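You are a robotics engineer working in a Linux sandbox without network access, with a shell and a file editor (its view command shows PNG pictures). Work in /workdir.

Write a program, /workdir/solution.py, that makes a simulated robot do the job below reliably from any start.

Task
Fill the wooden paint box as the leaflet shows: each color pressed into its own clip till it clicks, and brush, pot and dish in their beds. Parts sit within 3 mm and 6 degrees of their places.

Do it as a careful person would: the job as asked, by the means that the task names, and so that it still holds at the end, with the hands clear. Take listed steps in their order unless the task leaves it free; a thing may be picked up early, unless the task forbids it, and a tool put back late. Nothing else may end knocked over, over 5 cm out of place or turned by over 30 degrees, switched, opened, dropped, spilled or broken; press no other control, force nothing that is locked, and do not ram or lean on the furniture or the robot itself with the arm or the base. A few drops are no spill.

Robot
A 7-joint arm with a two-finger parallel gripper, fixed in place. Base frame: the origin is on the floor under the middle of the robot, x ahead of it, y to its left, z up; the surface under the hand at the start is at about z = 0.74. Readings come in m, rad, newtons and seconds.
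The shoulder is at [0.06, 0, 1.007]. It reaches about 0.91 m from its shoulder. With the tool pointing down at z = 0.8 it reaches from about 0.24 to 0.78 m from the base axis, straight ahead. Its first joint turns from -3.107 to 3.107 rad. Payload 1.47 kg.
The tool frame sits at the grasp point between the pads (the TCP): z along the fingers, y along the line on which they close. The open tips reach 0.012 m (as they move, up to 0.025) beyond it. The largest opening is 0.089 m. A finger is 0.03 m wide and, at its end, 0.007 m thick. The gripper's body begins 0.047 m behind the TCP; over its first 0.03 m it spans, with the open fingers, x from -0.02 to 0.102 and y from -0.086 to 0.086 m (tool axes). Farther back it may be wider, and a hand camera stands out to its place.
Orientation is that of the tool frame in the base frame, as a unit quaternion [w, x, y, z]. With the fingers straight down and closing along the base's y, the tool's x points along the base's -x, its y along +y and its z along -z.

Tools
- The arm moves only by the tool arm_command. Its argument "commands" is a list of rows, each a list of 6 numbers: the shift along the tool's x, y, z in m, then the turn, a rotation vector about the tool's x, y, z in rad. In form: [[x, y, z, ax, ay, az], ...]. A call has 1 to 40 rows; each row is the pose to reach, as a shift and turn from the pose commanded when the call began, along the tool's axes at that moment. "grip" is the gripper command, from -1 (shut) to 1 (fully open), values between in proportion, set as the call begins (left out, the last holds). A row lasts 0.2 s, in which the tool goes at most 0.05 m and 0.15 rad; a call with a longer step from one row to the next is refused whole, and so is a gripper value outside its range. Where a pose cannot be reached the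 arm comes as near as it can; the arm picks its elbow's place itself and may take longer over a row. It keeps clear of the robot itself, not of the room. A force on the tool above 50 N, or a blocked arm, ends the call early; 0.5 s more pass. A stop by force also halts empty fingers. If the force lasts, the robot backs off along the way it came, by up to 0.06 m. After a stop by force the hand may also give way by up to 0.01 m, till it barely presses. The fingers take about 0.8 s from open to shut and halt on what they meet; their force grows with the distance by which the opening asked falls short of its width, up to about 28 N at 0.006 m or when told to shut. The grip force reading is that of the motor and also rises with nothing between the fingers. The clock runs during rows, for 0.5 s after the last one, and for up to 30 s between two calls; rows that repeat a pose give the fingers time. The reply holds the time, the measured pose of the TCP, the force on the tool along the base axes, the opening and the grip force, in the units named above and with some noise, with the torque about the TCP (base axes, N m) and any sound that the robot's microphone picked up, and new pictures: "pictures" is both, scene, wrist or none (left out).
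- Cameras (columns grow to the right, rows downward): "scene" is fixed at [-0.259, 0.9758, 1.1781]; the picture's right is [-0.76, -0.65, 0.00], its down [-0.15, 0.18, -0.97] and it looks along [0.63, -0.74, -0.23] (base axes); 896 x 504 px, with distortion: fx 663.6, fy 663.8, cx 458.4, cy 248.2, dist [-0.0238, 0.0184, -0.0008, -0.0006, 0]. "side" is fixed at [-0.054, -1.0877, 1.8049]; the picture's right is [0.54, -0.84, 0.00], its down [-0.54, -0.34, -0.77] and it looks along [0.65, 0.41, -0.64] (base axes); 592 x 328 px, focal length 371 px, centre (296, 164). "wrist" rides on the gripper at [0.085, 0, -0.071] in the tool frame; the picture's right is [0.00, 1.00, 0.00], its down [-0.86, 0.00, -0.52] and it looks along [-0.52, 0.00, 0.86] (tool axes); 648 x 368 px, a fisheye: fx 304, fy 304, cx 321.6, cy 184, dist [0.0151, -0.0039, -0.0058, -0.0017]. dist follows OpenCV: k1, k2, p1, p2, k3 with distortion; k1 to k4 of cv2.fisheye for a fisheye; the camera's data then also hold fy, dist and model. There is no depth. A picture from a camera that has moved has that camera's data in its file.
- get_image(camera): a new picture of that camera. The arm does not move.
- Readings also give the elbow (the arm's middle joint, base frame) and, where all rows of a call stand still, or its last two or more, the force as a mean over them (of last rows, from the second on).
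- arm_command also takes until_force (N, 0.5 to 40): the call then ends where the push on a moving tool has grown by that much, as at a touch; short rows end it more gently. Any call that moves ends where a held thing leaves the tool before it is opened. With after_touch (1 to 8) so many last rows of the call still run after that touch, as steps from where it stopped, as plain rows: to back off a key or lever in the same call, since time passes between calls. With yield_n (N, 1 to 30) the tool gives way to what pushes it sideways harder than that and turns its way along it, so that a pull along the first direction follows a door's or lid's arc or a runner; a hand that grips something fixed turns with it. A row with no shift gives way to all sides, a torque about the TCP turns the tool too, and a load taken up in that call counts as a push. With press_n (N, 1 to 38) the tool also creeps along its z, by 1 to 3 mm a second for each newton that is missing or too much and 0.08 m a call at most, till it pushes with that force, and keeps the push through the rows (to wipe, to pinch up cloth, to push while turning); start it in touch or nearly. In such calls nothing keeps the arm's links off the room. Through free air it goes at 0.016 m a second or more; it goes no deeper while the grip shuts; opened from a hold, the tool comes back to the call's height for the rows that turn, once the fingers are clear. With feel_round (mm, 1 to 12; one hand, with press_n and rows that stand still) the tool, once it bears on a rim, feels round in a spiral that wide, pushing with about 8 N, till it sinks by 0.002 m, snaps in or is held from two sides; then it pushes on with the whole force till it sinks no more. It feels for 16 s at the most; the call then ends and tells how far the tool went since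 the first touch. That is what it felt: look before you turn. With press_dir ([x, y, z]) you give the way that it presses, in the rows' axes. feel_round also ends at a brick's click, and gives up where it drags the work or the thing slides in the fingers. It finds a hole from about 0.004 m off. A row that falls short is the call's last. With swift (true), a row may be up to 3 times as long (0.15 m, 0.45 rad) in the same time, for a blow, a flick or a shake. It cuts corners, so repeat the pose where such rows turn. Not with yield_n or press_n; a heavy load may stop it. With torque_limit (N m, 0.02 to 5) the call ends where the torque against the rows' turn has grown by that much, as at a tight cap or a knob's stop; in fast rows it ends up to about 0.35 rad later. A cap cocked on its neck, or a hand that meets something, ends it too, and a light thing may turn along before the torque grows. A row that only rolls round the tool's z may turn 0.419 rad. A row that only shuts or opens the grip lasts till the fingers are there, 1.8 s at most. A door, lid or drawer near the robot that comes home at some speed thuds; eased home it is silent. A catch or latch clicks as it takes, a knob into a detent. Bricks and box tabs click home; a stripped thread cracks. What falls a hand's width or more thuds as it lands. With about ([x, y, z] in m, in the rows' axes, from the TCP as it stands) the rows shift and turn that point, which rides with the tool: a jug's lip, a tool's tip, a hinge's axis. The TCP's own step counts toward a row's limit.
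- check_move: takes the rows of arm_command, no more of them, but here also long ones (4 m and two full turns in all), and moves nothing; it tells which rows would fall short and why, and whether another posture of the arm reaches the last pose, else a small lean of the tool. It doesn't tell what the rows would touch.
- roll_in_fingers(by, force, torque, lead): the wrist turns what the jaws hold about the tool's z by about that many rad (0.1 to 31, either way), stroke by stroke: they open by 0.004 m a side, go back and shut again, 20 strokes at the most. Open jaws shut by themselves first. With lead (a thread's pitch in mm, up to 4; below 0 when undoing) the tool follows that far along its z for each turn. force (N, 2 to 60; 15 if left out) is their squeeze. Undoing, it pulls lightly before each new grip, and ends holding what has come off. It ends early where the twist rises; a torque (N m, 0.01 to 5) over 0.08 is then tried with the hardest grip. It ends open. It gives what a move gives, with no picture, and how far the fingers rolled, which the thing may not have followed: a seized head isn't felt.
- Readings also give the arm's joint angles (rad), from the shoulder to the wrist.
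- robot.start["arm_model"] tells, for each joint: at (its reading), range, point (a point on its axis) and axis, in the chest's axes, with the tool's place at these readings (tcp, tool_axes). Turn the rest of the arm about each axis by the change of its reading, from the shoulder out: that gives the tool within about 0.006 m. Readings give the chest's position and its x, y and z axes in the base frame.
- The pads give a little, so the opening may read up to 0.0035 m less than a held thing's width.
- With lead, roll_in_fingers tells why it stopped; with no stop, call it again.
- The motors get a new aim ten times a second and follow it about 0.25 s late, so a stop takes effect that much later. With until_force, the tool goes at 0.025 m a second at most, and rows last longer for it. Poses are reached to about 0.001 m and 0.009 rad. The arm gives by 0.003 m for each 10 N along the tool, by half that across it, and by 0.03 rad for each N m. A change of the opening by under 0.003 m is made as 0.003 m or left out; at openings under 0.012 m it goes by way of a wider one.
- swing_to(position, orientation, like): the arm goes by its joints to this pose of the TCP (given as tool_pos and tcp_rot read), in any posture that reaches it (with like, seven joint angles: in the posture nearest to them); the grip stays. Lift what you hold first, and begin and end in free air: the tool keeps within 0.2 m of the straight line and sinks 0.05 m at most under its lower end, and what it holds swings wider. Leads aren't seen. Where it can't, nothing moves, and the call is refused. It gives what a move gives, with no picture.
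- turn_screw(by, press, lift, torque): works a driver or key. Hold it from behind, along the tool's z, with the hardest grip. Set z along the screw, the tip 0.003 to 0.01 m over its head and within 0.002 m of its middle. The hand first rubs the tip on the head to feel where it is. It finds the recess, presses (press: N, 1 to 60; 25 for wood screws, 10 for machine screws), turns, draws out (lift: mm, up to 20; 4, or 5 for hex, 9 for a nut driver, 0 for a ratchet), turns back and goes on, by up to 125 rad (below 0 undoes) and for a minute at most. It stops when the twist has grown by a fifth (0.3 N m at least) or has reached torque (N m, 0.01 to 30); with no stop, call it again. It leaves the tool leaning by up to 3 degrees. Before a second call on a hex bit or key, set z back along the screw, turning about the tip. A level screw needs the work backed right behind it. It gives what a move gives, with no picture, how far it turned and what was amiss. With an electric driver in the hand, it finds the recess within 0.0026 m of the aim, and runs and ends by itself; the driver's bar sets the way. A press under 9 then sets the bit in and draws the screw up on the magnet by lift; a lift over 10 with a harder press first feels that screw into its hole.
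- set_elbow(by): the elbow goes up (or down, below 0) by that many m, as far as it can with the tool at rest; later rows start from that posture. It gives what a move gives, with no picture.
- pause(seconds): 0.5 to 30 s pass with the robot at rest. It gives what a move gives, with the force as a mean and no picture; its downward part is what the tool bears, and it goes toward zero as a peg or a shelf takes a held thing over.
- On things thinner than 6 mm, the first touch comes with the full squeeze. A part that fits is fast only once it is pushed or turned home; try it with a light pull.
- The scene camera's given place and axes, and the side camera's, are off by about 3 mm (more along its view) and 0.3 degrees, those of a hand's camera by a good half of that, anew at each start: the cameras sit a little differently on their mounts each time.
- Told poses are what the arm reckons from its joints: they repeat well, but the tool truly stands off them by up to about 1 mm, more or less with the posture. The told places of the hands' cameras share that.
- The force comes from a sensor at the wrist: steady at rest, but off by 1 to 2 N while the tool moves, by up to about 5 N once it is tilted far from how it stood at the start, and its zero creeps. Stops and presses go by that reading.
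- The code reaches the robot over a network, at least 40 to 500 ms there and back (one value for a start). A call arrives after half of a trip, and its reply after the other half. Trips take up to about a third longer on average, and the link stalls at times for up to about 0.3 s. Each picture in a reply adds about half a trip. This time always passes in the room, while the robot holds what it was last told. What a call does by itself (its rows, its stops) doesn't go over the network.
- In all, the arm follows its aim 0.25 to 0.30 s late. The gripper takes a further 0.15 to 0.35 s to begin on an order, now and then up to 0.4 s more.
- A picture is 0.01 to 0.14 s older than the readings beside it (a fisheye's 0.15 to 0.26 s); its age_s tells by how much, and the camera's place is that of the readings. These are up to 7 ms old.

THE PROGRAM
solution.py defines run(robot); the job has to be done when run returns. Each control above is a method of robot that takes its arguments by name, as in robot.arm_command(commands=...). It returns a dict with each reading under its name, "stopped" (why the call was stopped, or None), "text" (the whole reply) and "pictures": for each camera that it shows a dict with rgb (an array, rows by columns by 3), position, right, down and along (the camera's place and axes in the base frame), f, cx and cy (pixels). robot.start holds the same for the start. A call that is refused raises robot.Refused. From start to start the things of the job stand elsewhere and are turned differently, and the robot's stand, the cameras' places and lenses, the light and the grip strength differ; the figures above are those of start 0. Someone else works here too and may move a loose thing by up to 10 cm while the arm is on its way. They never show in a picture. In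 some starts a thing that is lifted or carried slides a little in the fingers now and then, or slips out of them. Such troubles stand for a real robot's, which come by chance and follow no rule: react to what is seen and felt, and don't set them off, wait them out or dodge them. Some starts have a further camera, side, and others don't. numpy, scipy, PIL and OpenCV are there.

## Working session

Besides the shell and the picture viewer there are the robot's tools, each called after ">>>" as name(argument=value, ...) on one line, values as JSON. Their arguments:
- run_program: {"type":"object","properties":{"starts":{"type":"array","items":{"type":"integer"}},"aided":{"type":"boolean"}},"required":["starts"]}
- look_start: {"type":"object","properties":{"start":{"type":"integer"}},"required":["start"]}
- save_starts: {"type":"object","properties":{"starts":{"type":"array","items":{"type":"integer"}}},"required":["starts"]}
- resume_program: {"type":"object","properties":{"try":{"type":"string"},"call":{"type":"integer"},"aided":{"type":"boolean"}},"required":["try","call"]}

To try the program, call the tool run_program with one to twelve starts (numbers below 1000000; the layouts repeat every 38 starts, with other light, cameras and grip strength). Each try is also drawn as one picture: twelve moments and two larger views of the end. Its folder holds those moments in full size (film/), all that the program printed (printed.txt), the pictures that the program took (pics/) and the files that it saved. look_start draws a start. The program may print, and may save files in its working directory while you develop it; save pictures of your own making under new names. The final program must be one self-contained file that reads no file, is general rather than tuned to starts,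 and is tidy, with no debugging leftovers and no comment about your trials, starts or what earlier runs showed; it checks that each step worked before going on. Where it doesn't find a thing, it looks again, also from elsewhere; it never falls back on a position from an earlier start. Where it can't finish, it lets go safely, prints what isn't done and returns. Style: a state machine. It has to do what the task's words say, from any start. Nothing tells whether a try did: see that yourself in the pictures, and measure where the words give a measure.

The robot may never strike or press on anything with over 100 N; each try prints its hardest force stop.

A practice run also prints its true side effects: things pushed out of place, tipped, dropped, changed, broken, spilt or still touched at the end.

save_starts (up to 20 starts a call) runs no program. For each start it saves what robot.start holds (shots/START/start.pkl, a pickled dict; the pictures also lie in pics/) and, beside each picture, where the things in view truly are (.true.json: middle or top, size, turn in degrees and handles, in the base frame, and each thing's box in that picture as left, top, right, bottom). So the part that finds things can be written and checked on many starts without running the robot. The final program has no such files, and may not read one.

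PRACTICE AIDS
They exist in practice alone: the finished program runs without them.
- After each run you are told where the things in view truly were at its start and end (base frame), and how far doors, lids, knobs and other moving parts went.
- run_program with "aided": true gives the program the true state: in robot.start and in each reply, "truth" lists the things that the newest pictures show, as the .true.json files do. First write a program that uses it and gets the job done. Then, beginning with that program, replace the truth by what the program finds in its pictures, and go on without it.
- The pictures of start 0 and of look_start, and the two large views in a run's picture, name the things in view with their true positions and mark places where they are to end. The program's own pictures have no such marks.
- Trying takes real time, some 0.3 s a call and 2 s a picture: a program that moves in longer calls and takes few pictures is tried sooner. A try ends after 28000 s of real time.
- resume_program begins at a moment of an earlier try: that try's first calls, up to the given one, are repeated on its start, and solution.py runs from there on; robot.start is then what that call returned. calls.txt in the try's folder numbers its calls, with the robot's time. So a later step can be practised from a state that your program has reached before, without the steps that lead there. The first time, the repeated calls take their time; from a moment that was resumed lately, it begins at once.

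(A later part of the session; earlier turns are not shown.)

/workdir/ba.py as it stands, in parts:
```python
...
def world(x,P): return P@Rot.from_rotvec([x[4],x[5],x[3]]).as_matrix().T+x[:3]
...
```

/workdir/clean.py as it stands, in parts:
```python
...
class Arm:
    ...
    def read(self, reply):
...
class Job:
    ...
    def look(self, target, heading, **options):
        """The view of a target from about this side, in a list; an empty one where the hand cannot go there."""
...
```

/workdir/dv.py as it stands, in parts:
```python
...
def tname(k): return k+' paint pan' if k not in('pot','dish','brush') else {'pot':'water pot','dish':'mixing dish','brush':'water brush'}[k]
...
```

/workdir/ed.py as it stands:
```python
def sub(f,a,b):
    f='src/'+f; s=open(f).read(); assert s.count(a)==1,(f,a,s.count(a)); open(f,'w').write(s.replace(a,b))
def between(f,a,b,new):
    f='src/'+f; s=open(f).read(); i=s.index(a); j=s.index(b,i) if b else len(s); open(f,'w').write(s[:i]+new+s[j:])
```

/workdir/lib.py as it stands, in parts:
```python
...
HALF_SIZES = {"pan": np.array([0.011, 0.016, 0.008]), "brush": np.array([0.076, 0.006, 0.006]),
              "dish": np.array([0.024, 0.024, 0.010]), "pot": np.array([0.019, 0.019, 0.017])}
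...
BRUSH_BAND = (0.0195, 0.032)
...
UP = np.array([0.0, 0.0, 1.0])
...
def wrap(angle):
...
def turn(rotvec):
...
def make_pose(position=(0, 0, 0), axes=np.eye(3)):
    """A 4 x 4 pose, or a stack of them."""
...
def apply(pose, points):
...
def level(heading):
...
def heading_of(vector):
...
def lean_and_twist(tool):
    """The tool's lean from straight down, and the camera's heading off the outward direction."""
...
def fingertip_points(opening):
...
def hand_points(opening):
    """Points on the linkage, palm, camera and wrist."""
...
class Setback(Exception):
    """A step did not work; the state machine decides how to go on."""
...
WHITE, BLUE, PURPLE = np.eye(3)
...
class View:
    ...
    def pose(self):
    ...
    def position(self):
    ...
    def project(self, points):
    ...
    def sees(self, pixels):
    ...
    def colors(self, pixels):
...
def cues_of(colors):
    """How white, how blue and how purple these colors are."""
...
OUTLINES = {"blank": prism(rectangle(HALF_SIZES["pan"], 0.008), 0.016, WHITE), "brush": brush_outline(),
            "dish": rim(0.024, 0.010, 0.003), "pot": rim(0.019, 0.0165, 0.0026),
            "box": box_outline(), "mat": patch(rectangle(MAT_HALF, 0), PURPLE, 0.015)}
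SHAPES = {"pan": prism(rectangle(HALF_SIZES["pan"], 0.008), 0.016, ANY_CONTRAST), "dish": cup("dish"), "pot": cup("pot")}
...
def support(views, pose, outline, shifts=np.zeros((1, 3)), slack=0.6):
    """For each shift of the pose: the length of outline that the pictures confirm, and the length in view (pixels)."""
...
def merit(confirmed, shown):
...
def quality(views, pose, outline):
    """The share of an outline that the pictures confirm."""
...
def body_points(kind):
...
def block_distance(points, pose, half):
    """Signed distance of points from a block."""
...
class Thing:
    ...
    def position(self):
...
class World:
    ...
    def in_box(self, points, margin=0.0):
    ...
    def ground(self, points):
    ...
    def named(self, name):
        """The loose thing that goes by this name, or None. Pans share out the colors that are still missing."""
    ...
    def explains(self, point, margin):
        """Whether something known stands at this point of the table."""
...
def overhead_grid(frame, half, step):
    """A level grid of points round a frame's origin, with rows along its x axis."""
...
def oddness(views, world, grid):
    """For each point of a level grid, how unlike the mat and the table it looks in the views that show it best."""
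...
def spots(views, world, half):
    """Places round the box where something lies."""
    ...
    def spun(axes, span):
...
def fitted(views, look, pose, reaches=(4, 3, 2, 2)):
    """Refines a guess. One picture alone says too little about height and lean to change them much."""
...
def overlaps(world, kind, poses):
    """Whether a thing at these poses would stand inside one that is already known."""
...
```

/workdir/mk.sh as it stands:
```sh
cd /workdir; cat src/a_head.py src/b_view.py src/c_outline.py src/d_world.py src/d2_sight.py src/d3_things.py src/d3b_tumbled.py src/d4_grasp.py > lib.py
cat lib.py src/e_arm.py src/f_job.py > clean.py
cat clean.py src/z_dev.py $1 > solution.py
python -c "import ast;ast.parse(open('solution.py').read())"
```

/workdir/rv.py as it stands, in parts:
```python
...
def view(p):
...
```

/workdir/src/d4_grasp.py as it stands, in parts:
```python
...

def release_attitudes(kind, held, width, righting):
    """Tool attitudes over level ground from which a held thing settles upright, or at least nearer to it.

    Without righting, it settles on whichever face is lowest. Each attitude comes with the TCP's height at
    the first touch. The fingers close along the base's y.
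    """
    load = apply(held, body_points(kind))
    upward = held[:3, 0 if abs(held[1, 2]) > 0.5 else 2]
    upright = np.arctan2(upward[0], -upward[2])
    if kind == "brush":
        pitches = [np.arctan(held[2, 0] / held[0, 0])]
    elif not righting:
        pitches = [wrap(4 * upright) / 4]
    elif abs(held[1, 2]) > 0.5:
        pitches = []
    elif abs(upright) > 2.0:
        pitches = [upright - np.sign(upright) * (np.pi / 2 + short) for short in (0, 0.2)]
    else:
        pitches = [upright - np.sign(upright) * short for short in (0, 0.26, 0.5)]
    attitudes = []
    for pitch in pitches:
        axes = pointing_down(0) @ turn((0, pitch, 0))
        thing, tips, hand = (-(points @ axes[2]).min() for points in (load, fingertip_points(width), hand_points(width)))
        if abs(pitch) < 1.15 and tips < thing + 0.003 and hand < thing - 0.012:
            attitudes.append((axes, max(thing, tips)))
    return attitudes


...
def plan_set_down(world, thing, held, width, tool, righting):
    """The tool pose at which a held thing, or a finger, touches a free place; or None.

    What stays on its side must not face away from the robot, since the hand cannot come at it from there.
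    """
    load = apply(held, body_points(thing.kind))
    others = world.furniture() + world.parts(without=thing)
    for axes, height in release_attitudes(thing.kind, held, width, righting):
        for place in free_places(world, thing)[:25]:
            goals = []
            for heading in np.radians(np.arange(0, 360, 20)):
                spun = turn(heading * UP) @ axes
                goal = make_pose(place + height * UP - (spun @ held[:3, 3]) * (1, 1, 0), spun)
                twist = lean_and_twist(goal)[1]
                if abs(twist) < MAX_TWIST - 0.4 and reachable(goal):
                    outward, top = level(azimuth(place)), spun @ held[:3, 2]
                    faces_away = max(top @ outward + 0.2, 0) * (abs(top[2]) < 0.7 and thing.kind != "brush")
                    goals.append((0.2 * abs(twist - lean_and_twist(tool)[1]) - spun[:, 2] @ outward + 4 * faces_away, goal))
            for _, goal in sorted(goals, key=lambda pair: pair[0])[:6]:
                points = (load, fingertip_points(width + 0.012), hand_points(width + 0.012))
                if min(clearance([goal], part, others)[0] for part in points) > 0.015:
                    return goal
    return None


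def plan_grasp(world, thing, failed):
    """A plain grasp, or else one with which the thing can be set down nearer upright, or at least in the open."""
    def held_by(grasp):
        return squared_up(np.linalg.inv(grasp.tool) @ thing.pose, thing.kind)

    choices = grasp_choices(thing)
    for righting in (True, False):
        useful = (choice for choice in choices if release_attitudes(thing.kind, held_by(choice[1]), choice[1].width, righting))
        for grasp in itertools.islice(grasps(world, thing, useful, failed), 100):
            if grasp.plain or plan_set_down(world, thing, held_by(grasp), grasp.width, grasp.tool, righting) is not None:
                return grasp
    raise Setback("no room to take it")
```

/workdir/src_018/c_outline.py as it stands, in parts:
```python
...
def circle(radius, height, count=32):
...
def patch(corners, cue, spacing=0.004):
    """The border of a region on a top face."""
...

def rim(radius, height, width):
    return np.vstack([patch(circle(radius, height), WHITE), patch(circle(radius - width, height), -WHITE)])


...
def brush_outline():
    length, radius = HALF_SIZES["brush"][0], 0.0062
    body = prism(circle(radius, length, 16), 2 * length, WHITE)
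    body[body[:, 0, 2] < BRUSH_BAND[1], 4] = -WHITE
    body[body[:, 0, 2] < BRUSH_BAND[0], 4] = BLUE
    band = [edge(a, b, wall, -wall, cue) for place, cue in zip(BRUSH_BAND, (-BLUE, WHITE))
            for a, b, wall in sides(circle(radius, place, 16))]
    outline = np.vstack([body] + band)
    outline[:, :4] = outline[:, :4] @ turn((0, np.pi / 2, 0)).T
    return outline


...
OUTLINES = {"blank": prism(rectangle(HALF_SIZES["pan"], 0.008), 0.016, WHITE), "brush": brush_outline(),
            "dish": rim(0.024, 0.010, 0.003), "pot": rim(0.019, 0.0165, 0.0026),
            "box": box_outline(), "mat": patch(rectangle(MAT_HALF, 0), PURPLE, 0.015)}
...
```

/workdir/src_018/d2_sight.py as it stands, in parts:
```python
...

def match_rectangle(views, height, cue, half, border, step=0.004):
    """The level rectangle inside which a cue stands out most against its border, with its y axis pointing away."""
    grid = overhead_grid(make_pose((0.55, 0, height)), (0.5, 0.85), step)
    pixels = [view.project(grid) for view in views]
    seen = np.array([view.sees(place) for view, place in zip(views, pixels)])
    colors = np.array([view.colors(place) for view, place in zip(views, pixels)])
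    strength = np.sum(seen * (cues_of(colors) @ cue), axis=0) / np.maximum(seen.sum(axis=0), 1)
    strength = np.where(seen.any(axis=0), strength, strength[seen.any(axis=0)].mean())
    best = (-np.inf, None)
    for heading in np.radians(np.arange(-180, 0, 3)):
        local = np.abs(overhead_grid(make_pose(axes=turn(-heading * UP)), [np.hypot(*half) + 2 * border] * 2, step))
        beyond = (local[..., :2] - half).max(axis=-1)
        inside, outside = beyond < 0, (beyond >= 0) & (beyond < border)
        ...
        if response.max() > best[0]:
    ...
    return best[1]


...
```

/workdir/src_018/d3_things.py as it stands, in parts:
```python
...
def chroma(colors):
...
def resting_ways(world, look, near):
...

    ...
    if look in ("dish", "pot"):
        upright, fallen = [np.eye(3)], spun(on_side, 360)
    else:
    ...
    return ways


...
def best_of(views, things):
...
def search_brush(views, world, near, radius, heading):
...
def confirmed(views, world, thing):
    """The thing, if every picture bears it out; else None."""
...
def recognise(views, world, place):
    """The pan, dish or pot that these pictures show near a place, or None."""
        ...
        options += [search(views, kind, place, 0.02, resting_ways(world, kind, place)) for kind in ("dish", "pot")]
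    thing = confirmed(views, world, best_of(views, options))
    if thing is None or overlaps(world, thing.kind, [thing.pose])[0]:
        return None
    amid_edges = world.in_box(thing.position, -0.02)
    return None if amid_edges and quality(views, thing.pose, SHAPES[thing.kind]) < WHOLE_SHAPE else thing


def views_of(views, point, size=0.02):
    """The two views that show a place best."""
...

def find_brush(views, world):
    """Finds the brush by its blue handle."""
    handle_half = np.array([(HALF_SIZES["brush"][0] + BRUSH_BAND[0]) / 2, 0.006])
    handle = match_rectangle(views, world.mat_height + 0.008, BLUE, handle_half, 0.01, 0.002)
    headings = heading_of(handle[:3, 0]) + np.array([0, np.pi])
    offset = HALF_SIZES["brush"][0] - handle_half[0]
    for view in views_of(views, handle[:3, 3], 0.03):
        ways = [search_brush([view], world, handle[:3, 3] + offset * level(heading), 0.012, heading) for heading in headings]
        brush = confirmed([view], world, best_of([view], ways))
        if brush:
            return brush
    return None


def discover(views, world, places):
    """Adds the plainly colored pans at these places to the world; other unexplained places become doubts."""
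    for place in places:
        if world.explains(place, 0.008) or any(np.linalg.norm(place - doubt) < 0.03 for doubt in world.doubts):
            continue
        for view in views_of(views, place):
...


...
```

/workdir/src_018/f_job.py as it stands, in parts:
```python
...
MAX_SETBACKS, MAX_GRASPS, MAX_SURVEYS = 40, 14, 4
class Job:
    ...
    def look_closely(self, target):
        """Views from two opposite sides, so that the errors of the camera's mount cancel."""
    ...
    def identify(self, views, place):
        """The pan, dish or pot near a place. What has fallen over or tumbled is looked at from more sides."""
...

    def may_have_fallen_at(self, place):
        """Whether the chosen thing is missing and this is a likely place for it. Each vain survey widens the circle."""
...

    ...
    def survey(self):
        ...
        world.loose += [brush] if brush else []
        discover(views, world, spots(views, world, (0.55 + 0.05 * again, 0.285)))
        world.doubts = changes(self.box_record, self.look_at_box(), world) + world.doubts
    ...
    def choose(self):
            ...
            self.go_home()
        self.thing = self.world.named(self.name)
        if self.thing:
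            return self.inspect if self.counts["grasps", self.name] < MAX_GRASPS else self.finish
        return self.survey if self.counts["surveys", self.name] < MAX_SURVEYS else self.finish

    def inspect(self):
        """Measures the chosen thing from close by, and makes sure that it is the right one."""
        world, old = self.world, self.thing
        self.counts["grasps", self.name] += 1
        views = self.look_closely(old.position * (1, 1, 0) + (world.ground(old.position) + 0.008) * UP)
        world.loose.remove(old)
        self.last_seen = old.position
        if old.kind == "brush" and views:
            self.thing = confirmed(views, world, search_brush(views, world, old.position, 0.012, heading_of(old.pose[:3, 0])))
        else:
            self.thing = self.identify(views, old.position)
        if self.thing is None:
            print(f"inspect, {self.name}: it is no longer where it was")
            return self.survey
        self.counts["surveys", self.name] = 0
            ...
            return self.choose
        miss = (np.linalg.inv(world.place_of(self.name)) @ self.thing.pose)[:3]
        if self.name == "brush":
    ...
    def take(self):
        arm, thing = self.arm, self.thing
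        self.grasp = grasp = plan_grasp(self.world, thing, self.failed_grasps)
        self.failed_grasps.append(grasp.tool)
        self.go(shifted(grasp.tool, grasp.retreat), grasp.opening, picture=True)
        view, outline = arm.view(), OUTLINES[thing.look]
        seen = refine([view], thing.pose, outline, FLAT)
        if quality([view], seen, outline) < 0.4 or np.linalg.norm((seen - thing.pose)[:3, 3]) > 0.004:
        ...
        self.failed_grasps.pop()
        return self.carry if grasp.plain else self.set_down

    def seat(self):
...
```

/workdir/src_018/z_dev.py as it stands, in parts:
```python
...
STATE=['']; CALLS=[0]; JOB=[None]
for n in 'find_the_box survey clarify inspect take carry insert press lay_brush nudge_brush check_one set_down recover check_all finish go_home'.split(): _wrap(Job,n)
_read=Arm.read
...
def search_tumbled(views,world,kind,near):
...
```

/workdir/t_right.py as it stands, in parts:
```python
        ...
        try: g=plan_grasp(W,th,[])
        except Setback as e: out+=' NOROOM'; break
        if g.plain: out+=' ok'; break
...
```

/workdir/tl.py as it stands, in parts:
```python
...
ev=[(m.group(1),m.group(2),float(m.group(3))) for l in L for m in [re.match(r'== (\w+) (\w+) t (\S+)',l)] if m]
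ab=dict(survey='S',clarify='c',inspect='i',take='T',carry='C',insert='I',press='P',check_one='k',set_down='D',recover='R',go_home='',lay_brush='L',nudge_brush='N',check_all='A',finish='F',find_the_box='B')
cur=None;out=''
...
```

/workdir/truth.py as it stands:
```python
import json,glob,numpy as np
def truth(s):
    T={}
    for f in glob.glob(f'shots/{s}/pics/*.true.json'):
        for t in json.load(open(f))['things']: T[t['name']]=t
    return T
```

```bash
cd /workdir; export OMP_NUM_THREADS=1 OPENBLAS_NUM_THREADS=1; python - <<'E'
from ed import *
sub('d4_grasp.py','''                    faces_away = max(top @ outward + 0.2, 0) * (abs(top[2]) < 0.7 and thing.kind != "brush")
                    goals.append((0.2 * abs(twist - lean_and_twist(tool)[1]) - spun[:, 2] @ outward + 4 * faces_away, goal))
''','''                    in_line = max(abs(top @ outward) - 0.6, 0) * (thing.kind != "brush")
                    goals.append((0.2 * abs(twist - lean_and_twist(tool)[1]) - spun[:, 2] @ outward + 6 * in_line, goal))
''')
sub('d4_grasp.py','''    What stays on its side must not face away from the robot, since the hand cannot come at it from there.
''','''    What stays on its side is left facing across the arm, where the hand can best come at it.
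''')
E
sh mk.sh;  (timeout 500 python t_right.py 1 100 > v/r1.txt &  timeout 500 python t_right.py 2 100 > v/r2.txt; wait); cat v/r1.txt v/r2.txt | awk '{n=gsub(/\[w/,"[w"); print $1,$2,n,$(NF-1)}' | sort | uniq -c;  cat v/r1.txt v/r2.txt | grep -v " ok [01]s"
```

```text
     30 dish flip 2 ok
     11 dish flip 3 ok
     37 pan end 1 ok
      8 pan end 2 ok
     39 pan flip 2 ok
      3 pan flip 3 ok
     25 pan side 1 ok
      9 pan side 2 ok
      8 pot flip 2 ok
     11 pot flip 6 LOOP
     13 pot side 1 ok
      6 pot side 6 LOOP
pot flip [0.47 0.18] [w38 20>59 t90] [w38 30>30 t90] [w38 30>30 t90] [w38 30>30 t90] [w38 30>30 t90] [w38 30>30 t90] LOOP 1s
pot side [ 0.75 -0.03] [w38 30>30 t90] [w38 30>30 t90] [w38 30>30 t90] [w38 30>30 t90] [w38 30>30 t90] [w38 30>30 t90] LOOP 0s
pot flip [ 0.69 -0.25] [w38 20>59 t90] [w38 30>30 t90] [w38 30>30 t90] [w38 30>30 t90] [w38 30>30 t90] [w38 30>30 t90] LOOP 1s
pot flip [ 0.63 -0.18] [w38 20>59 t90] [w38 30>30 t90] [w38 30>30 t90] [w38 30>30 t90] [w38 30>30 t90] [w38 30>30 t90] LOOP 1s
pot side [ 0.46 -0.15] [w38 30>30 t90] [w38 30>30 t90] [w38 30>30 t90] [w38 30>30 t90] [w38 30>30 t90] [w38 30>30 t90] LOOP 0s
pot flip [ 0.72 -0.25] [w38 20>59 t90] [w38 30>30 t90] [w38 30>30 t90] [w38 30>30 t90] [w38 30>30 t90] [w38 30>30 t90] LOOP 1s
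pot side [ 0.59 -0.2 ] [w38 30>30 t90] [w38 30>30 t90] [w38 30>30 t90] [w38 30>30 t90] [w38 30>30 t90] [w38 30>30 t90] LOOP 0s
pot side [ 0.56 -0.23] [w38 30>30 t90] [w38 30>30 t90] [w38 30>30 t90] [w38 30>30 t90] [w38 30>30 t90] [w38 30>30 t90] LOOP 0s
pot flip [0.59 0.39] [w38 20>59 t90] [w38 30>30 t90] [w38 30>30 t90] [w38 30>30 t90] [w38 30>30 t90] [w38 30>30 t90] LOOP 1s
pot flip [ 0.74 -0.16] [w38 20>59 t90] [w38 30>30 t90] [w38 30>30 t90] [w38 30>30 t90] [w38 30>30 t90] [w38 30>30 t90] LOOP 1s
pot flip [ 0.56 -0.11] [w38 20>59 t90] [w38 30>30 t90] [w38 30>30 t90] [w38 30>30 t90] [w38 30>30 t90] [w38 30>30 t90] LOOP 1s
pot flip [0.63 0.45] [w38 20>59 t90] [w38 30>30 t90] [w38 30>30 t90] [w38 30>30 t90] [w38 30>30 t90] [w38 30>30 t90] LOOP 0s
pot flip [ 0.72 -0.11] [w38 20>59 t90] [w38 30>30 t90] [w38 30>30 t90] [w38 30>30 t90] [w38 30>30 t90] [w38 30>30 t90] LOOP 1s
pot flip [0.67 0.15] [w38 20>59 t90] [w38 30>30 t90] [w38 30>30 t90] [w38 30>30 t90] [w38 30>30 t90] [w38 30>30 t90] LOOP 1s
pot side [0.51 0.23] [w38 30>30 t90] [w38 30>30 t90] [w38 30>30 t90] [w38 30>30 t90] [w38 30>30 t90] [w38 30>30 t90] LOOP 0s
pot side [ 0.7  -0.15] [w38 30>30 t90] [w38 30>30 t90] [w38 30>30 t90] [w38 30>30 t90] [w38 30>30 t90] [w38 30>30 t90] LOOP 0s
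pot flip [ 0.68 -0.12] [w38 20>59 t90] [w38 30>30 t90] [w38 30>30 t90] [w38 30>30 t90] [w38 30>30 t90] [w38 30>30 t90] LOOP 1s
```

```bash
cd /workdir; export OMP_NUM_THREADS=1 OPENBLAS_NUM_THREADS=1; python - <<'E'
from ed import *
between('d4_grasp.py','def release_attitudes','    attitudes = []','''def release_attitudes(thing, held, width, righting):
    """Tool attitudes over level ground from which a held thing settles upright, or on its side if it was upside down.

    Without righting, it settles on whichever face is lowest. Each attitude comes with the TCP's height at
    the first touch. The fingers close along the base's y.
    """
    load = apply(held, body_points(thing.kind))
    upward = held[:3, 0 if abs(held[1, 2]) > 0.5 else 2]
    upright = np.arctan2(upward[0], -upward[2])
    if thing.kind == "brush":
        pitches = [np.arctan(held[2, 0] / held[0, 0])]
    elif not righting:
        pitches = [wrap(4 * upright) / 4]
    elif abs(held[1, 2]) > 0.5:
        pitches = []
    else:
        shortfalls = (0, 0.26, 0.5) + (np.pi / 2, np.pi / 2 + 0.2) * int(thing.tilt > 2.0)
        pitches = [upright - np.sign(upright) * short for short in shortfalls]
''')
sub('d4_grasp.py','''        thing, tips, hand = (-(points @ axes[2]).min() for points in (load, fingertip_points(width), hand_points(width)))
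        if abs(pitch) < 1.15 and tips < thing + 0.003 and hand < thing - 0.012:
            attitudes.append((axes, max(thing, tips)))
''','''        foot, tips, hand = (-(points @ axes[2]).min() for points in (load, fingertip_points(width), hand_points(width)))
        if abs(pitch) < 1.15 and tips < foot + 0.003 and hand < foot - 0.012:
            attitudes.append((axes, max(foot, tips)))
''')
sub('d4_grasp.py','in release_attitudes(thing.kind, held, width, righting)','in release_attitudes(thing, held, width, righting)')
sub('d4_grasp.py','if release_attitudes(thing.kind, held_by','if release_attitudes(thing, held_by')
E
sh mk.sh;  (timeout 500 python t_right.py 1 100 > v/r1.txt &  timeout 500 python t_right.py 2 100 > v/r2.txt; wait); cat v/r1.txt v/r2.txt | awk '{n=gsub(/\[w/,"[w"); print $1,$2,n,$(NF-1)}' | sort | uniq -c;  cat v/r1.txt v/r2.txt | grep -v " ok [01]s"; grep pot v/r1.txt | head -12; cat t_plan.py
```

```text
     41 dish flip 2 ok
     37 pan end 1 ok
      8 pan end 2 ok
     39 pan flip 2 ok
      3 pan flip 3 ok
     26 pan side 1 ok
      8 pan side 2 ok
     19 pot flip 2 ok
     18 pot side 1 ok
      1 pot side 2 ok
pot flip [0.47 0.18] [w38 20>59 t90] [w38 30>60 t0] ok 1s
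pot side [ 0.75 -0.03] [w38 36>55 t0] ok 0s
pot flip [ 0.69 -0.25] [w38 20>59 t90] [w38 30>60 t0] ok 1s
pot side [ 0.71 -0.36] [w38 30>31 t0] ok 0s
pot flip [ 0.63 -0.18] [w38 20>59 t90] [w38 30>60 t0] ok 1s
pot flip [ 0.71 -0.33] [w38 20>59 t90] [w38 30>60 t0] ok 0s
pot flip [ 0.7  -0.14] [w38 20>59 t90] [w38 30>60 t0] ok 1s
pot side [ 0.46 -0.15] [w38 33>31 t0] ok 0s
pot flip [ 0.47 -0.16] [w38 20>59 t90] [w38 30>60 t0] ok 1s
pot flip [ 0.72 -0.25] [w38 20>59 t90] [w38 30>60 t0] ok 1s
pot side [ 0.59 -0.2 ] [w38 20>41 t0] ok 0s
pot side [ 0.56 -0.23] [w38 25>41 t0] ok 0s
from lib import *
from truth import truth
from dv import tname,data
import time,sys
def world_of(s):
    T=truth(s) if s!=1 else data(1)[9]['truth']
    if 'wooden paint box' not in T: return None,None
    b=np.array(T['wooden paint box']['centre'])-[0,0,0.01]
    box=make_pose(b,turn((0,0,-np.pi/2))); W=World(box,box@make_pose((0,MAT_FROM_BOX,0))); N={}
    for k in LEAFLET_ORDER:
        t=T[tname(k)]; R=turn(np.radians(t['yaw'])*UP); p=np.array(t['centre']); kind=kind_of(k)
        if kind=='brush':
            p[2]=max(p[2],0.755)
        elif t['tilt']>80: R=R@turn((0,np.pi/2,0))
        elif t['tilt']>3:
            L=W.leans_near(p,0.03)[0][0]; R=turn(unit(L)*np.radians(t['tilt']))@R
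        N[k]=Thing(kind,make_pose(p,R)); W.loose.append(N[k])
    return W,N
if __name__=='__main__':
  for s in map(int,sys.argv[1:]):
    W,N=world_of(s)
    if W is None: continue
    o=[];t0=time.time()
    for k in LEAFLET_ORDER:
        th=N[k]; r=np.linalg.norm((th.position-SHOULDER)[:2])
        vp=[W.viewpoint(th.position,azimuth(th.position)+a) is not None for a in(np.pi/2,-np.pi/2)]
        if not all(vp): o.append(f'{k}:NOVIEW{vp}')
        try:
            g=plan_grasp(W,th,[])
            if not g.plain:
                held=squared_up(np.linalg.inv(g.tool)@th.pose,th.kind); d=plan_set_down(W,th,held,g.width,g.tool,True)
                if k=='brush' or np.degrees(th.tilt)<1: o.append(f'{k}(r{r:.2f},t{np.degrees(th.tilt):.0f})w{g.width*1e3:.0f}+{(g.opening-g.width)*1e3:.0f} lean{np.degrees(angle_between(g.tool[:3,2],-UP)):.0f}>{np.degrees(angle_between(d[:3,2],-UP)):.0f}/t{np.degrees(angle_between((d@held)[:3,2],UP)):.0f} c{pad_contact(th,g.tool[None],g.tool[:3,1],g.width)[0]*1e3:.0f}')
        except Setback: o.append(f'{k}(r{r:.2f},t{np.degrees(th.tilt):.0f}) FAIL')
        W.loose.remove(th); W.seated.append(k)
    print(s,round(time.time()-t0),' | '.join(o),flush=True)
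```

```bash
cd /workdir; export OMP_NUM_THREADS=1 OPENBLAS_NUM_THREADS=1; mkdir -p old && cat src_018/{a_head,b_view,c_outline,d_world,d2_sight,d3_things,d3b_tumbled,d4_grasp}.py > old/lib.py && cp t_plan.py truth.py dv.py old/ && ln -sfn ../runs old/runs && ln -sfn ../shots old/shots; (timeout 560 python t_plan.py $(seq 0 37) > v/p_new.txt & (cd old; timeout 560 python t_plan.py $(seq 0 37) > ../v/p_old.txt); wait); diff <(cut -d' ' -f1,3- v/p_old.txt) <(cut -d' ' -f1,3- v/p_new.txt) | cut -c1-400; wc -l v/p_*.txt; grep -c FAIL v/p_new.txt; cut -d' ' -f2 v/p_new.txt | tr '\n' ' '
```

```text
  34 v/p_new.txt
  34 v/p_old.txt
  68 total
0
1 1 1 1 1 1 1 1 1 1 1 1 1 1 1 1 1 1 1 1 1 1 1 1 1 1 1 1 1 1 1 1 1 1 
```

```bash
cd /workdir; export OMP_NUM_THREADS=1 OPENBLAS_NUM_THREADS=1; cat > t_sp.py <<'E'
from rv import *
P=load('018_start40')
I=[i for i,p in enumerate(P) if p['state']=='survey red']
for S in (I[:12],I[13:25]):
    V=[view(P[i]) for i in S]; p=P[S[-1]+1]; W=World(p['box'],p['mat'],seated=p['seated'])
    sp=spots(V,W,(0.55,0.285)); print(np.array([s for s in sp if np.linalg.norm(s[:2]-(0.635,0.02))<0.06]).round(3), len(sp))
grid=overhead_grid(W.mat@make_pose((0,-0.1,0.011)),(0.55,0.285),0.002)
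o=oddness(V,W,grid); cv2.imwrite('v/a.png',cv2.resize(np.clip(o*30,0,255).astype(np.uint8)[::-1],None,fx=2,fy=2))
E
python t_sp.py
```

```text
[[ 0.643  0.017  0.759]
 [ 0.621  0.021  0.759]
 [ 0.665  0.015  0.759]
 [ 0.635  0.039  0.759]
 [ 0.629 -0.001  0.759]] 30
[[0.643 0.014 0.759]
 [0.623 0.024 0.759]
 [0.665 0.012 0.759]
 [0.621 0.002 0.759]] 29
```

View /workdir/v/a.png

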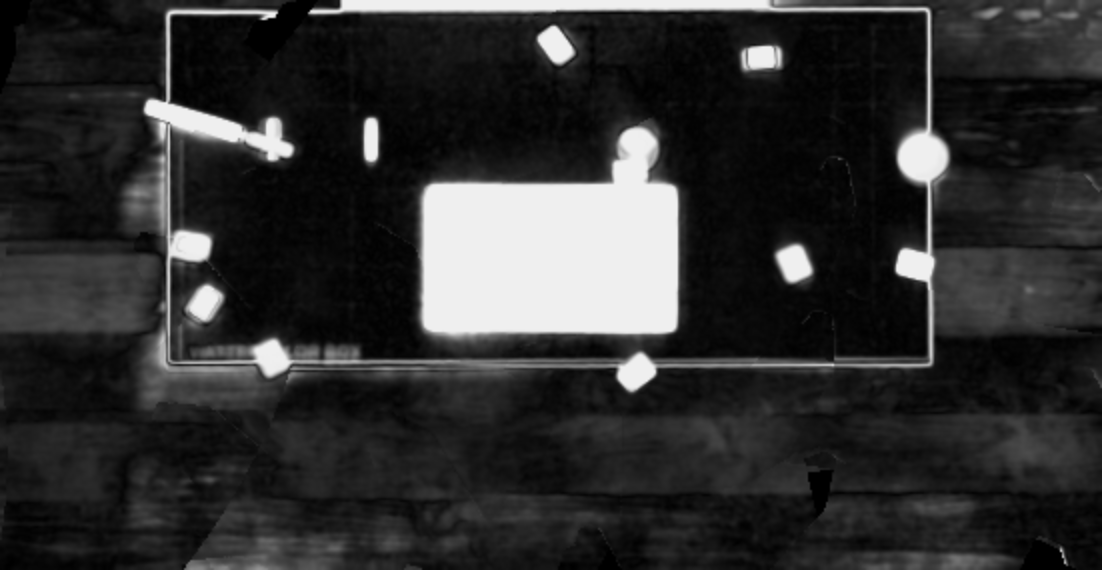

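```bash
cd /workdir; export OMP_NUM_THREADS=1 OPENBLAS_NUM_THREADS=1; python - <<'E'
from ed import *
# upside-down cups
sub('c_outline.py','''def rim(radius, height, width):
    return np.vstack([patch(circle(radius, height), WHITE), patch(circle(radius - width, height), -WHITE)])
''','''def turned_outline(outline, rotvec):
    return np.concatenate([outline[:, :4] @ turn(rotvec).T, outline[:, 4:]], axis=1)


def rim_and_bottom(radius, height, width):
    disc = patch(circle(radius, height), WHITE)
    return np.vstack([disc, patch(circle(radius - width, height), -WHITE), turned_outline(disc, (np.pi, 0, 0))])
''')
sub('c_outline.py','''    outline = np.vstack([body] + band)
    outline[:, :4] = outline[:, :4] @ turn((0, np.pi / 2, 0)).T
    return outline
''','''    return turned_outline(np.vstack([body] + band), (0, np.pi / 2, 0))
''')
sub('c_outline.py','"dish": rim(0.024, 0.010, 0.003), "pot": rim(0.019, 0.0165, 0.0026),','"dish": rim_and_bottom(0.024, 0.010, 0.003), "pot": rim_and_bottom(0.019, 0.0165, 0.0026),')
sub('d3_things.py','upright, fallen = [np.eye(3)], spun(on_side, 360)','upright, fallen = [np.eye(3)], spun(on_side, 360) + [turn((np.pi, 0, 0))]')
# neighbours
sub('d3_things.py','''def discover(views, world, places):
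    """Adds the plainly colored pans at these places to the world; other unexplained places become doubts."""
    for place in places:
        if world.explains(place, 0.008) or any(np.linalg.norm(place - doubt) < 0.03 for doubt in world.doubts):
''','''def discover(views, world, places, spacing):
    """Adds the plainly colored pans at these places to the world; other places become doubts, this far apart."""
    for place in places:
        if world.explains(place, 0.008) or any(np.linalg.norm(place - doubt) < spacing for doubt in world.doubts):
''')
sub('f_job.py','discover(views, world, spots(views, world, (0.55 + 0.05 * again, 0.285)))','discover(views, world, spots(views, world, (0.55 + 0.05 * again, 0.285)), 0.0 if again else 0.03)')
sub('d3_things.py','''    thing = confirmed(views, world, best_of(views, options))
    if thing is None or overlaps(world, thing.kind, [thing.pose])[0]:
        return None
''','''    options = [thing for thing in options if not overlaps(world, thing.kind, [thing.pose])[0]]
    thing = confirmed(views, world, best_of(views, options)) if options else None
    if thing is None:
        return None
''')
# brush
sub('d2_sight.py','''def match_rectangle(views, height, cue, half, border, step=0.004):
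    """The level rectangle inside which a cue stands out most against its border, with its y axis pointing away."""''','''def match_rectangle(views, height, cue, half, border, step=0.004, least=-np.inf):
    """The level rectangle inside which a cue stands out most against its border, with its y axis pointing away."""''')
sub('d2_sight.py','np.sum(seen * (cues_of(colors) @ cue), axis=0)','np.sum(seen * np.maximum(cues_of(colors) @ cue, least), axis=0)')
between('d3_things.py','def find_brush','def discover','''def find_brush(views, world):
    """Finds the brush by its blue handle, on the ground or on top of the pans."""
    handle_half = np.array([(HALF_SIZES["brush"][0] + BRUSH_BAND[0]) / 2, 0.006])
    offset = HALF_SIZES["brush"][0] - handle_half[0]
    for height in (0.008, 0.034):
        handle = match_rectangle(views, world.mat_height + height, BLUE, handle_half, 0.01, 0.002, least=0)
        for view in views_of(views, handle[:3, 3], 0.03):
            ways = [search_brush([view], world, handle[:3, 3] + offset * level(heading), 0.012, heading)
                    for heading in heading_of(handle[:3, 0]) + np.array([0, np.pi])]
            brush = confirmed([view], world, best_of([view], ways))
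            if brush and has_blue_handle(view, brush):
                return brush
    return None


''')
sub('d3_things.py','''def find_brush(''','''def has_blue_handle(view, brush):
    pixels = view.project(apply(brush.pose, np.linspace((-0.07, 0, 0), (0.015, 0, 0), 20)))
    red, blue = chroma(view.colors(pixels)).T
    return np.mean(view.sees(pixels) & (blue - red > 0.4)) > 0.5


def find_brush(''')
E
sh mk.sh
cat > t_fb.py <<'E'
from rv import *
from dv import tname
import itertools,time
for run in sys.argv[1:]:
    P=load(run); groups=[list(g) for k,g in itertools.groupby(range(len(P)),key=lambda i:P[i]['state'].startswith('survey')) if k]
    n=0
    for S in groups:
        p=P[S[-1]]
        if 'brush' in p['seated'] or (n>0 and 'brush' not in p['state']): continue
        n+=1
        T=[t for i in S for t in P[i]['truth'] or [] if t['name']==tname('brush')]
        V=[view(P[i]) for i in S[:-1]]; W=World(p['box'],p['mat'],seated=p['seated']); t=time.time()
        b=find_brush(V,W); tc=np.array(T[-1]['centre']) if T else None
        o=None
        if b:
            v=views_of(V,b.position,0.03)[0]; px=v.project(apply(b.pose,np.linspace((-0.07,0,0),(0.015,0,0),20))); r,bl=chroma(v.colors(px)).T; o=np.percentile(bl-r,(20,50)).round(2)
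        print(run,S[0],None if b is None else b.position.round(3),tc,'' if b is None or tc is None else f'err {np.linalg.norm(b.position-tc)*1e3:.0f}',o,f'{time.time()-t:.0f}s',flush=True)
E
(timeout 560 python t_fb.py 018_start9 018_start74 015_start40 015_start55 015_start60 015_start63 > v/r1.txt & timeout 560 python t_fb.py 018_start34 017_start34 017_start6 017_start74 015_start67 015_start69 015_start71 015_start73 > v/r2.txt; wait); cat v/r1.txt v/r2.txt
```

```text
018_start9 6 [0.677 0.221 0.755] [0.677 0.219 0.755] err 2 [0.63 0.89] 1s
018_start9 377 [ 0.563 -0.048  0.787] [ 0.564 -0.05   0.783] err 5 [1.11 1.13] 3s
018_start9 432 [ 0.572 -0.018  0.759] [ 0.564 -0.05   0.783] err 41 [0.13 1.14] 2s
018_start9 497 [ 0.563 -0.052  0.78 ] [ 0.564 -0.05   0.783] err 4 [1.17 1.17] 2s
018_start9 538 [ 0.564 -0.05   0.783] [ 0.564 -0.05   0.783] err 1 [1.01 1.08] 1s
018_start9 571 [0.516 0.022 0.78 ] [0.517 0.023 0.783] err 3 [0.62 0.87] 2s
018_start9 628 [0.515 0.028 0.791] [0.517 0.023 0.783] err 10 [0.94 0.97] 1s
018_start9 681 [0.516 0.026 0.791] [0.517 0.023 0.783] err 8 [0.84 0.97] 3s
018_start9 740 [0.515 0.028 0.787] [0.517 0.023 0.783] err 7 [1.21 1.23] 1s
018_start74 6 [0.732 0.441 0.758] [0.732 0.44  0.755] err 4 [0.5  0.55] 2s
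018_start74 1330 [0.592 0.24  0.774] [0.592 0.239 0.771] err 4 [1.06 1.1 ] 1s
018_start74 1361 [0.737 0.033 0.755] [0.739 0.032 0.755] err 2 [0.54 0.69] 1s
015_start40 6 [0.667 0.43  0.758] None  [0.74 0.84] 1s
015_start55 6 [0.792 0.404 0.75 ] None  [1.   1.05] 1s
015_start60 6 [0.741 0.453 0.755] None  [0.93 1.13] 1s
015_start63 6 [0.742 0.499 0.758] None  [0.94 1.  ] 1s
018_start34 6 [0.765 0.429 0.762] [0.763 0.429 0.76 ] err 3 [0.95 1.03] 1s
018_start34 388 [0.714 0.082 0.755] [0.712 0.082 0.755] err 2 [0.49 0.63] 1s
018_start34 413 [0.602 0.04  0.774] [0.6   0.04  0.775] err 2 [0.45 0.53] 1s
017_start34 6 [0.765 0.429 0.762] [0.763 0.429 0.76 ] err 3 [0.96 1.04] 1s
017_start6 6 [0.714 0.35  0.754] [0.712 0.351 0.755] err 2 [0.9  1.06] 1s
017_start6 438 [ 0.642 -0.016  0.758] [ 0.64  -0.017  0.755] err 4 [0.53 1.06] 1s
017_start6 459 [0.381 0.058 0.754] [0.38  0.059 0.746] err 8 [0.71 0.88] 1s
017_start74 6 [0.732 0.441 0.758] [0.732 0.44  0.755] err 3 [0.49 0.54] 2s
015_start67 6 [0.694 0.534 0.762] None  [0.8  0.99] 1s
015_start67 107 [0.705 0.539 0.758] None  [0.84 1.  ] 1s
015_start67 132 [0.722 0.544 0.749] None  [0.6  0.74] 1s
015_start67 167 [0.721 0.556 0.754] None  [1.03 1.04] 2s
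015_start67 197 None None  None 2s
015_start67 217 [0.721 0.555 0.754] None  [0.94 0.95] 1s
015_start67 235 [0.721 0.555 0.754] None  [0.95 1.01] 1s
015_start67 257 [0.721 0.555 0.754] None  [0.71 0.76] 1s
015_start67 277 [0.72  0.555 0.758] None  [0.96 0.98] 1s
015_start67 307 [0.721 0.555 0.754] None  [0.53 0.79] 1s
015_start69 6 [0.593 0.412 0.755] None  [0.81 0.97] 1s
015_start71 6 [0.676 0.484 0.762] None  [1.22 1.23] 1s
015_start73 6 [0.6   0.568 0.759] None  [0.55 0.61] 1s
```

```bash
cd /workdir; export OMP_NUM_THREADS=1 OPENBLAS_NUM_THREADS=1; python - <<'E'
from ed import *
sub('d3_things.py','(blue - red > 0.4)','(blue - red > 0.25)')
sub('d3_things.py','''    offset = HALF_SIZES["brush"][0] - handle_half[0]
    for height''','''    offset, found = HALF_SIZES["brush"][0] - handle_half[0], []
    for height''')
sub('d3_things.py','''            if brush and has_blue_handle(view, brush):
                return brush
    return None
''','''            found += [brush] if brush and has_blue_handle(view, brush) else []
    return best_of(views, found) if found else None
''')
between('f_job.py','        self.thing = self.world.named(self.name)\n','        miss = (np.linalg.inv(world.place_of','''        self.thing = self.world.named(self.name)
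        if self.thing:
            return self.inspect
        return self.survey if self.counts["surveys", self.name] < MAX_SURVEYS else self.finish

    def inspect(self):
        """Measures the chosen thing from close by, and makes sure that it is the right one."""
        world = self.world
        self.counts["grasps", self.name] += 1
        if self.counts["grasps", self.name] > MAX_GRASPS:
            return self.finish
        self.thing = self.measure(self.thing)
        if self.thing is None:
            print(f"inspect, {self.name}: it is no longer where it was")
            return self.survey
        self.counts["surveys", self.name] = 0
        if world.named(self.name) is not self.thing:
            return self.choose
''')
sub('f_job.py','''    def may_have_fallen_at(''','''    def measure(self, old):
        """Replaces a loose thing by what a close look finds in its place, and returns that."""
        world = self.world
        views = self.look_closely(old.position * (1, 1, 0) + (world.ground(old.position) + 0.008) * UP)
        world.loose.remove(old)
        self.last_seen = old.position
        if old.kind == "brush" and views:
            thing = confirmed(views, world, search_brush(views, world, old.position, 0.012, heading_of(old.pose[:3, 0])))
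        else:
            thing = self.identify(views, old.position)
        world.loose += [thing] if thing else []
        return thing

    def may_have_fallen_at(''')
sub('f_job.py','''        self.grasp = grasp = plan_grasp(self.world, thing, self.failed_grasps)
''','''        self.grasp = grasp = plan_grasp(self.world, thing, self.failed_grasps)
        if grasp is None:
            return self.make_room
        wanted = self.world.named(self.name) is thing
''')
sub('f_job.py','''        return self.carry if grasp.plain else self.set_down
''','''        return self.carry if grasp.plain and wanted else self.set_down

    def make_room(self):
        """Where the fingers cannot get at a thing, picks its nearest neighbour to be set aside."""
        def distance(other):
            return block_distance(self.thing.position, other.pose, HALF_SIZES[other.kind])

        for other in sorted(self.world.loose, key=distance):
            if other is not self.thing and distance(other) < 0.08 and plan_grasp(self.world, other, []):
                self.counts["grasps", self.name] += 1
                self.thing = self.measure(other)
                return self.take if self.thing and self.counts["grasps", self.name] < MAX_GRASPS else self.choose
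        raise Setback("no room to take it")
''')
sub('d4_grasp.py','''                return grasp
    raise Setback("no room to take it")
''','''                return grasp
    return None
''')
sub('d4_grasp.py','''    """A plain grasp, or else one with which the thing can be set down nearer upright, or at least in the open."""''','''    """A plain grasp, else one with which the thing can be set down nearer upright or at least in the open, else None."""''')
sub('z_dev.py','nudge_brush check_one set_down','nudge_brush make_room check_one set_down')
E
sed -i "s/try: g=plan_grasp(W,th,\[\])/g=plan_grasp(W,th,[])/; s/except Setback as e: out+=' NOROOM'; break/if g is None: out+=' NOROOM'; break/" t_right.py; sed -i "s/nudge_brush='N'/nudge_brush='N',make_room='M'/" tl.py
sh mk.sh
(timeout 560 python t_fb.py 018_start9 018_start74 015_start40 015_start55 015_start60 015_start63 > v/r1.txt & timeout 560 python t_fb.py 018_start34 017_start34 017_start6 017_start74 015_start67 015_start69 015_start71 015_start73 > v/r2.txt; wait); cat v/r1.txt v/r2.txt | cut -c1-110
cat > t_x.py <<'E'
from rv import *
P=load('018_start40'); V=[view(P[i]) for i in (61,62)]; p=P[61]; W=World(p['box'],p['mat'],seated=p['seated'])
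pot=recognise(V,W,np.array([0.6429,0.017,0.7594])); W.loose.append(pot)
for near in ([0.621,0.021,0.759],[0.629,-0.001,0.759],[0.635,0.039,0.759]):
    t=recognise(V,W,np.array(near)); print(t and (t.look,t.position,np.degrees(t.tilt),quality(V,t.pose,SHAPES['pan'])))
    u=search_tumbled(V,W,'pan',np.array(near)); print('  ',u and (u.look,u.position,np.degrees(u.tilt),quality(V,u.pose,SHAPES['pan'])))
    if t or u: pan=t or u
W.loose.append(pan); g=plan_grasp(W,pan,[]); print(g); print(plan_grasp(W,pot,[]))
W.loose.remove(pot); print(plan_grasp(W,pan,[]))
P=load('018_start9'); V=[view(P[i]) for i in (884,885)]; p=P[884]; W=World(p['box'],p['mat'],seated=p['seated'])
t=recognise(V,W,np.array([0.675,0.045,0.759])); print(t and (t.look,t.position,np.degrees(t.tilt),quality(V,t.pose,OUTLINES[t.look]),quality(V,t.pose,SHAPES['pot'])))
E
python t_x.py; cat t_reg.py
```

```text
018_start9 6 [0.677 0.221 0.755] [0.677 0.219 0.755] err 2 [0.63 0.89] 3s
018_start9 377 [ 0.563 -0.048  0.787] [ 0.564 -0.05   0.783] err 5 [1.11 1.13] 4s
018_start9 432 [ 0.564 -0.05   0.783] [ 0.564 -0.05   0.783] err 1 [0.71 0.92] 4s
018_start9 497 [ 0.563 -0.05   0.783] [ 0.564 -0.05   0.783] err 1 [1.17 1.17] 4s
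018_start9 538 [ 0.564 -0.05   0.783] [ 0.564 -0.05   0.783] err 1 [1.01 1.08] 4s
018_start9 571 [0.517 0.022 0.783] [0.517 0.023 0.783] err 1 [0.66 0.9 ] 4s
018_start9 628 [0.519 0.02  0.78 ] [0.517 0.023 0.783] err 5 [1.08 1.1 ] 4s
018_start9 681 [0.517 0.022 0.783] [0.517 0.023 0.783] err 1 [0.9  1.05] 4s
018_start9 740 [0.515 0.028 0.787] [0.517 0.023 0.783] err 7 [1.21 1.23] 4s
018_start74 6 [0.732 0.441 0.758] [0.732 0.44  0.755] err 4 [0.5  0.55] 4s
018_start74 1330 [0.592 0.24  0.774] [0.592 0.239 0.771] err 4 [1.06 1.1 ] 4s
018_start74 1361 [0.737 0.033 0.755] [0.739 0.032 0.755] err 2 [0.54 0.69] 3s
015_start40 6 [0.667 0.43  0.758] None  [0.74 0.84] 3s
015_start55 6 [0.789 0.406 0.755] None  [1.11 1.13] 3s
015_start60 6 [0.741 0.453 0.755] None  [0.93 1.13] 3s
015_start63 6 [0.744 0.501 0.754] None  [1.05 1.08] 3s
018_start34 6 [0.765 0.428 0.758] [0.763 0.429 0.76 ] err 3 [0.95 1.03] 3s
018_start34 388 [0.714 0.082 0.755] [0.712 0.082 0.755] err 2 [0.49 0.63] 3s
018_start34 413 [0.602 0.04  0.774] [0.6   0.04  0.775] err 2 [0.45 0.53] 4s
017_start34 6 [0.766 0.429 0.763] [0.763 0.429 0.76 ] err 4 [0.95 1.05] 3s
017_start6 6 [0.714 0.35  0.754] [0.712 0.351 0.755] err 2 [0.9  1.06] 3s
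017_start6 438 [ 0.642 -0.016  0.758] [ 0.64  -0.017  0.755] err 4 [0.53 1.06] 4s
017_start6 459 [0.379 0.056 0.745] [0.38  0.059 0.746] err 3 [0.67 0.85] 3s
017_start74 6 [0.732 0.441 0.758] [0.732 0.44  0.755] err 3 [0.49 0.54] 3s
015_start67 6 [0.695 0.535 0.754] None  [0.81 0.97] 3s
015_start67 107 [0.704 0.541 0.754] None  [0.81 0.98] 4s
015_start67 132 [0.717 0.548 0.754] None  [0.54 0.69] 4s
015_start67 167 [0.721 0.556 0.754] None  [1.03 1.04] 4s
015_start67 197 None None  None 2s
015_start67 217 [0.721 0.553 0.758] None  [0.97 0.98] 2s
015_start67 235 [0.721 0.555 0.754] None  [0.95 1.01] 3s
015_start67 257 [0.721 0.555 0.754] None  [0.71 0.76] 2s
015_start67 277 [0.72  0.555 0.758] None  [0.96 0.98] 2s
015_start67 307 [0.721 0.555 0.754] None  [0.53 0.79] 3s
015_start69 6 [0.593 0.412 0.755] None  [0.81 0.97] 3s
015_start71 6 [0.676 0.484 0.762] None  [1.22 1.23] 3s
015_start73 6 [0.601 0.568 0.755] None  [0.54 0.62] 3s
('pan', array([0.6226921 , 0.02035347, 0.75944136]), np.float64(90.00000000658174), np.float64(0.8620554987507981))
   ('pan', array([0.62259749, 0.02036862, 0.75944136]), np.float64(89.9999999983077), np.float64(0.8621452688421876))
None
   ('pan', array([0.62259749, 0.02036876, 0.75944136]), np.float64(89.9999999990398), np.float64(0.8622134315306206))
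None
   ('pan', array([0.62259878, 0.02036631, 0.75944136]), np.float64(89.99999999984036), np.float64(0.8623118897026252))
None
Grasp(tool=array([[ 9.70583211e-01, -2.40765924e-01,  1.52322273e-10,
         6.50719660e-01],
       [-2.40765924e-01, -9.70583211e-01, -5.25713091e-10,
         1.39752171e-02],
       [ 2.74415239e-10,  4.73574288e-10, -1.00000000e+00,
         7.95024629e-01],
       [ 0.00000000e+00,  0.00000000e+00,  0.00000000e+00,
         1.00000000e+00]]), width=np.float64(0.038), plain=np.True_, firm=np.True_, opening=np.float64(0.049))
Grasp(tool=array([[ 9.98779699e-01,  4.93873722e-02,  1.57575851e-11,
         6.26593896e-01],
       [ 4.93873722e-02, -9.98779699e-01, -3.18671665e-10,
         2.05638593e-02],
       [ 0.00000000e+00,  3.19061015e-10, -1.00000000e+00,
         7.85494087e-01],
       [ 0.00000000e+00,  0.00000000e+00,  0.00000000e+00,
         1.00000000e+00]]), width=np.float64(0.032), plain=np.False_, firm=np.True_, opening=np.float64(0.043))
('pot', array([0.67169888, 0.04276037, 0.76634136]), np.float64(179.99988540334746), np.float64(0.7200145208594086), np.float64(0.7578359425247353))
from rv import *
import re,time
from drops import tr
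for run in sys.argv[1:]:
    P=load(run); L=open(glob.glob(f'runs/*{run}*')[0]+'/log.txt').read().splitlines(); o=[]
    for l in L:
        m=re.match(r'   recognise (\[.*?\]) (\[.*?\]) (\(.*)',l)
        if not m: continue
        I=eval(m.group(1)); near=np.array(eval(m.group(2))); r=eval(m.group(3))
        p=P[I[0]]; W=World(p['box'],p['mat'],seated=p['seated'])
        if not(W.in_box(near,-0.01) or r[2]>30 or r[0]=='white'): continue
        V=[view(P[i]) for i in I]; th=recognise(V,W,near)
        if th is None: o.append(f'{I[0]}:None'); continue
        T=[t for i in I for t in P[i]['truth'] if re.search('paint pan|dish|pot',t['name'])]; t=min(T,key=lambda t:np.linalg.norm(t['centre']-th.position))
        o.append(f"{I[0]}:{'B' if W.in_box(near,-0.01) else ''}{th.look}/{t['name'][:5]} e{np.linalg.norm(t['centre']-th.position)*1e3:.0f} t{np.degrees(th.tilt):.0f}/{t['tilt']:.0f} s{quality(V,th.pose,SHAPES[th.kind]):.2f}"+('' if th.tint is not None else ' nt'))
    print(run,' | '.join(o),flush=True)
```

```bash
cd /workdir; export OMP_NUM_THREADS=1 OPENBLAS_NUM_THREADS=1; cat > t_cup.py <<'E'
from rv import *
import re,time
for run in sys.argv[1:]:
    P=load(run); L=open(glob.glob(f'runs/*{run}*')[0]+'/log.txt').read().splitlines(); o=[]; n=Counter()
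    for l in L:
        m=re.match(r'   recognise (\[.*?\]) (\[.*?\]) (\(.*)',l)
        if not m: continue
        I=eval(m.group(1)); near=np.array(eval(m.group(2))); r=eval(m.group(3).replace('np.float64',''))
        if r[0] not in('dish','pot'): continue
        key=(r[0],tuple(np.round(r[1],2))); n[key]+=1
        if n[key]>2: continue
        p=P[I[0]]; W=World(p['box'],p['mat'],seated=p['seated'])
        V=[view(P[i]) for i in I]; th=recognise(V,W,near)
        if th is None: o.append(f'{I[0]}:None'); continue
        fl=fitted(V,th.look,th.pose@make_pose(axes=turn((np.pi,0,0))))
        a,b=(merit(*support(V,t.pose,OUTLINES[th.look]))[0] for t in(th,fl))
        o.append(f"{th.look[0]}{'B' if W.in_box(near) else ''} t{np.degrees(th.tilt):.0f}/{r[2]} {a:.0f}/{b:.0f}")
    print(run,' | '.join(o),flush=True)
E
ls runs | tr '\n' ' '; (timeout 560 python t_cup.py 018_start9 018_start74 015_start40 015_start55 015_start60 015_start63 014_start37 014_start6 > v/r1.txt & timeout 560 python t_cup.py 018_start34 017_start6 015_start67 015_start69 015_start71 015_start73 > v/r2.txt; wait); cat v/r1.txt v/r2.txt
```

```text
002_start1 004_start0 005_start0 006_start0 007_start0 008_start34 009_start1 009_start10 009_start16 009_start21 009_start25 009_start3 009_start30 009_start37 009_start6 009_start9 010_start25 010_start9 011_start0 012_start0 013_start0 013_start30 013_start9 014_start1 014_start15 014_start26 014_start34 014_start37 014_start6 015_start40 015_start55 015_start60 015_start63 015_start67 015_start69 015_start71 015_start73 015_start74 016_start67 017_start34 017_start40 017_start6 017_start74 018_start34 018_start40 018_start74 018_start9 018_start9 d t0/0 504/288 | p t0/0 444/239 | d t0/0 514/287 | p t0/0 450/240 | d t0/0 479/296 | dB t0/0 508/295 |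 dB t0/0 570/307 | d t0/0 490/297
018_start74 p t0/0 385/182 | d t0/0 538/298 | p t0/0 385/182 | d t0/0 546/299 | dB t0/0 535/260 | dB t0/0 548/280 | d t0/0 539/303 | p t0/0 349/141 | pB t1/1 366/161 | p t0/0 366/148
015_start40 
015_start55 
015_start60 
015_start63 
014_start37 
014_start6 
018_start34 d t0/0 493/289 | p t0/0 418/219 | p t0/0 408/214 | d t0/0 497/288 | dB t0/0 539/284 | d t37/38 455/228 | d t0/0 534/294 | p t0/0 395/203 | pB t20/20 306/99 | p t0/0 333/143
017_start6 d t0/0 510/294 | p t0/0 434/226 | p t0/0 435/228 | d t0/0 505/294 | dB t4/4 547/294 | dB t4/4 556/299 | dB t8/8 206/155 | dB t4/4 549/292 | 583:None
015_start67 
015_start69 
015_start71 
015_start73 
```

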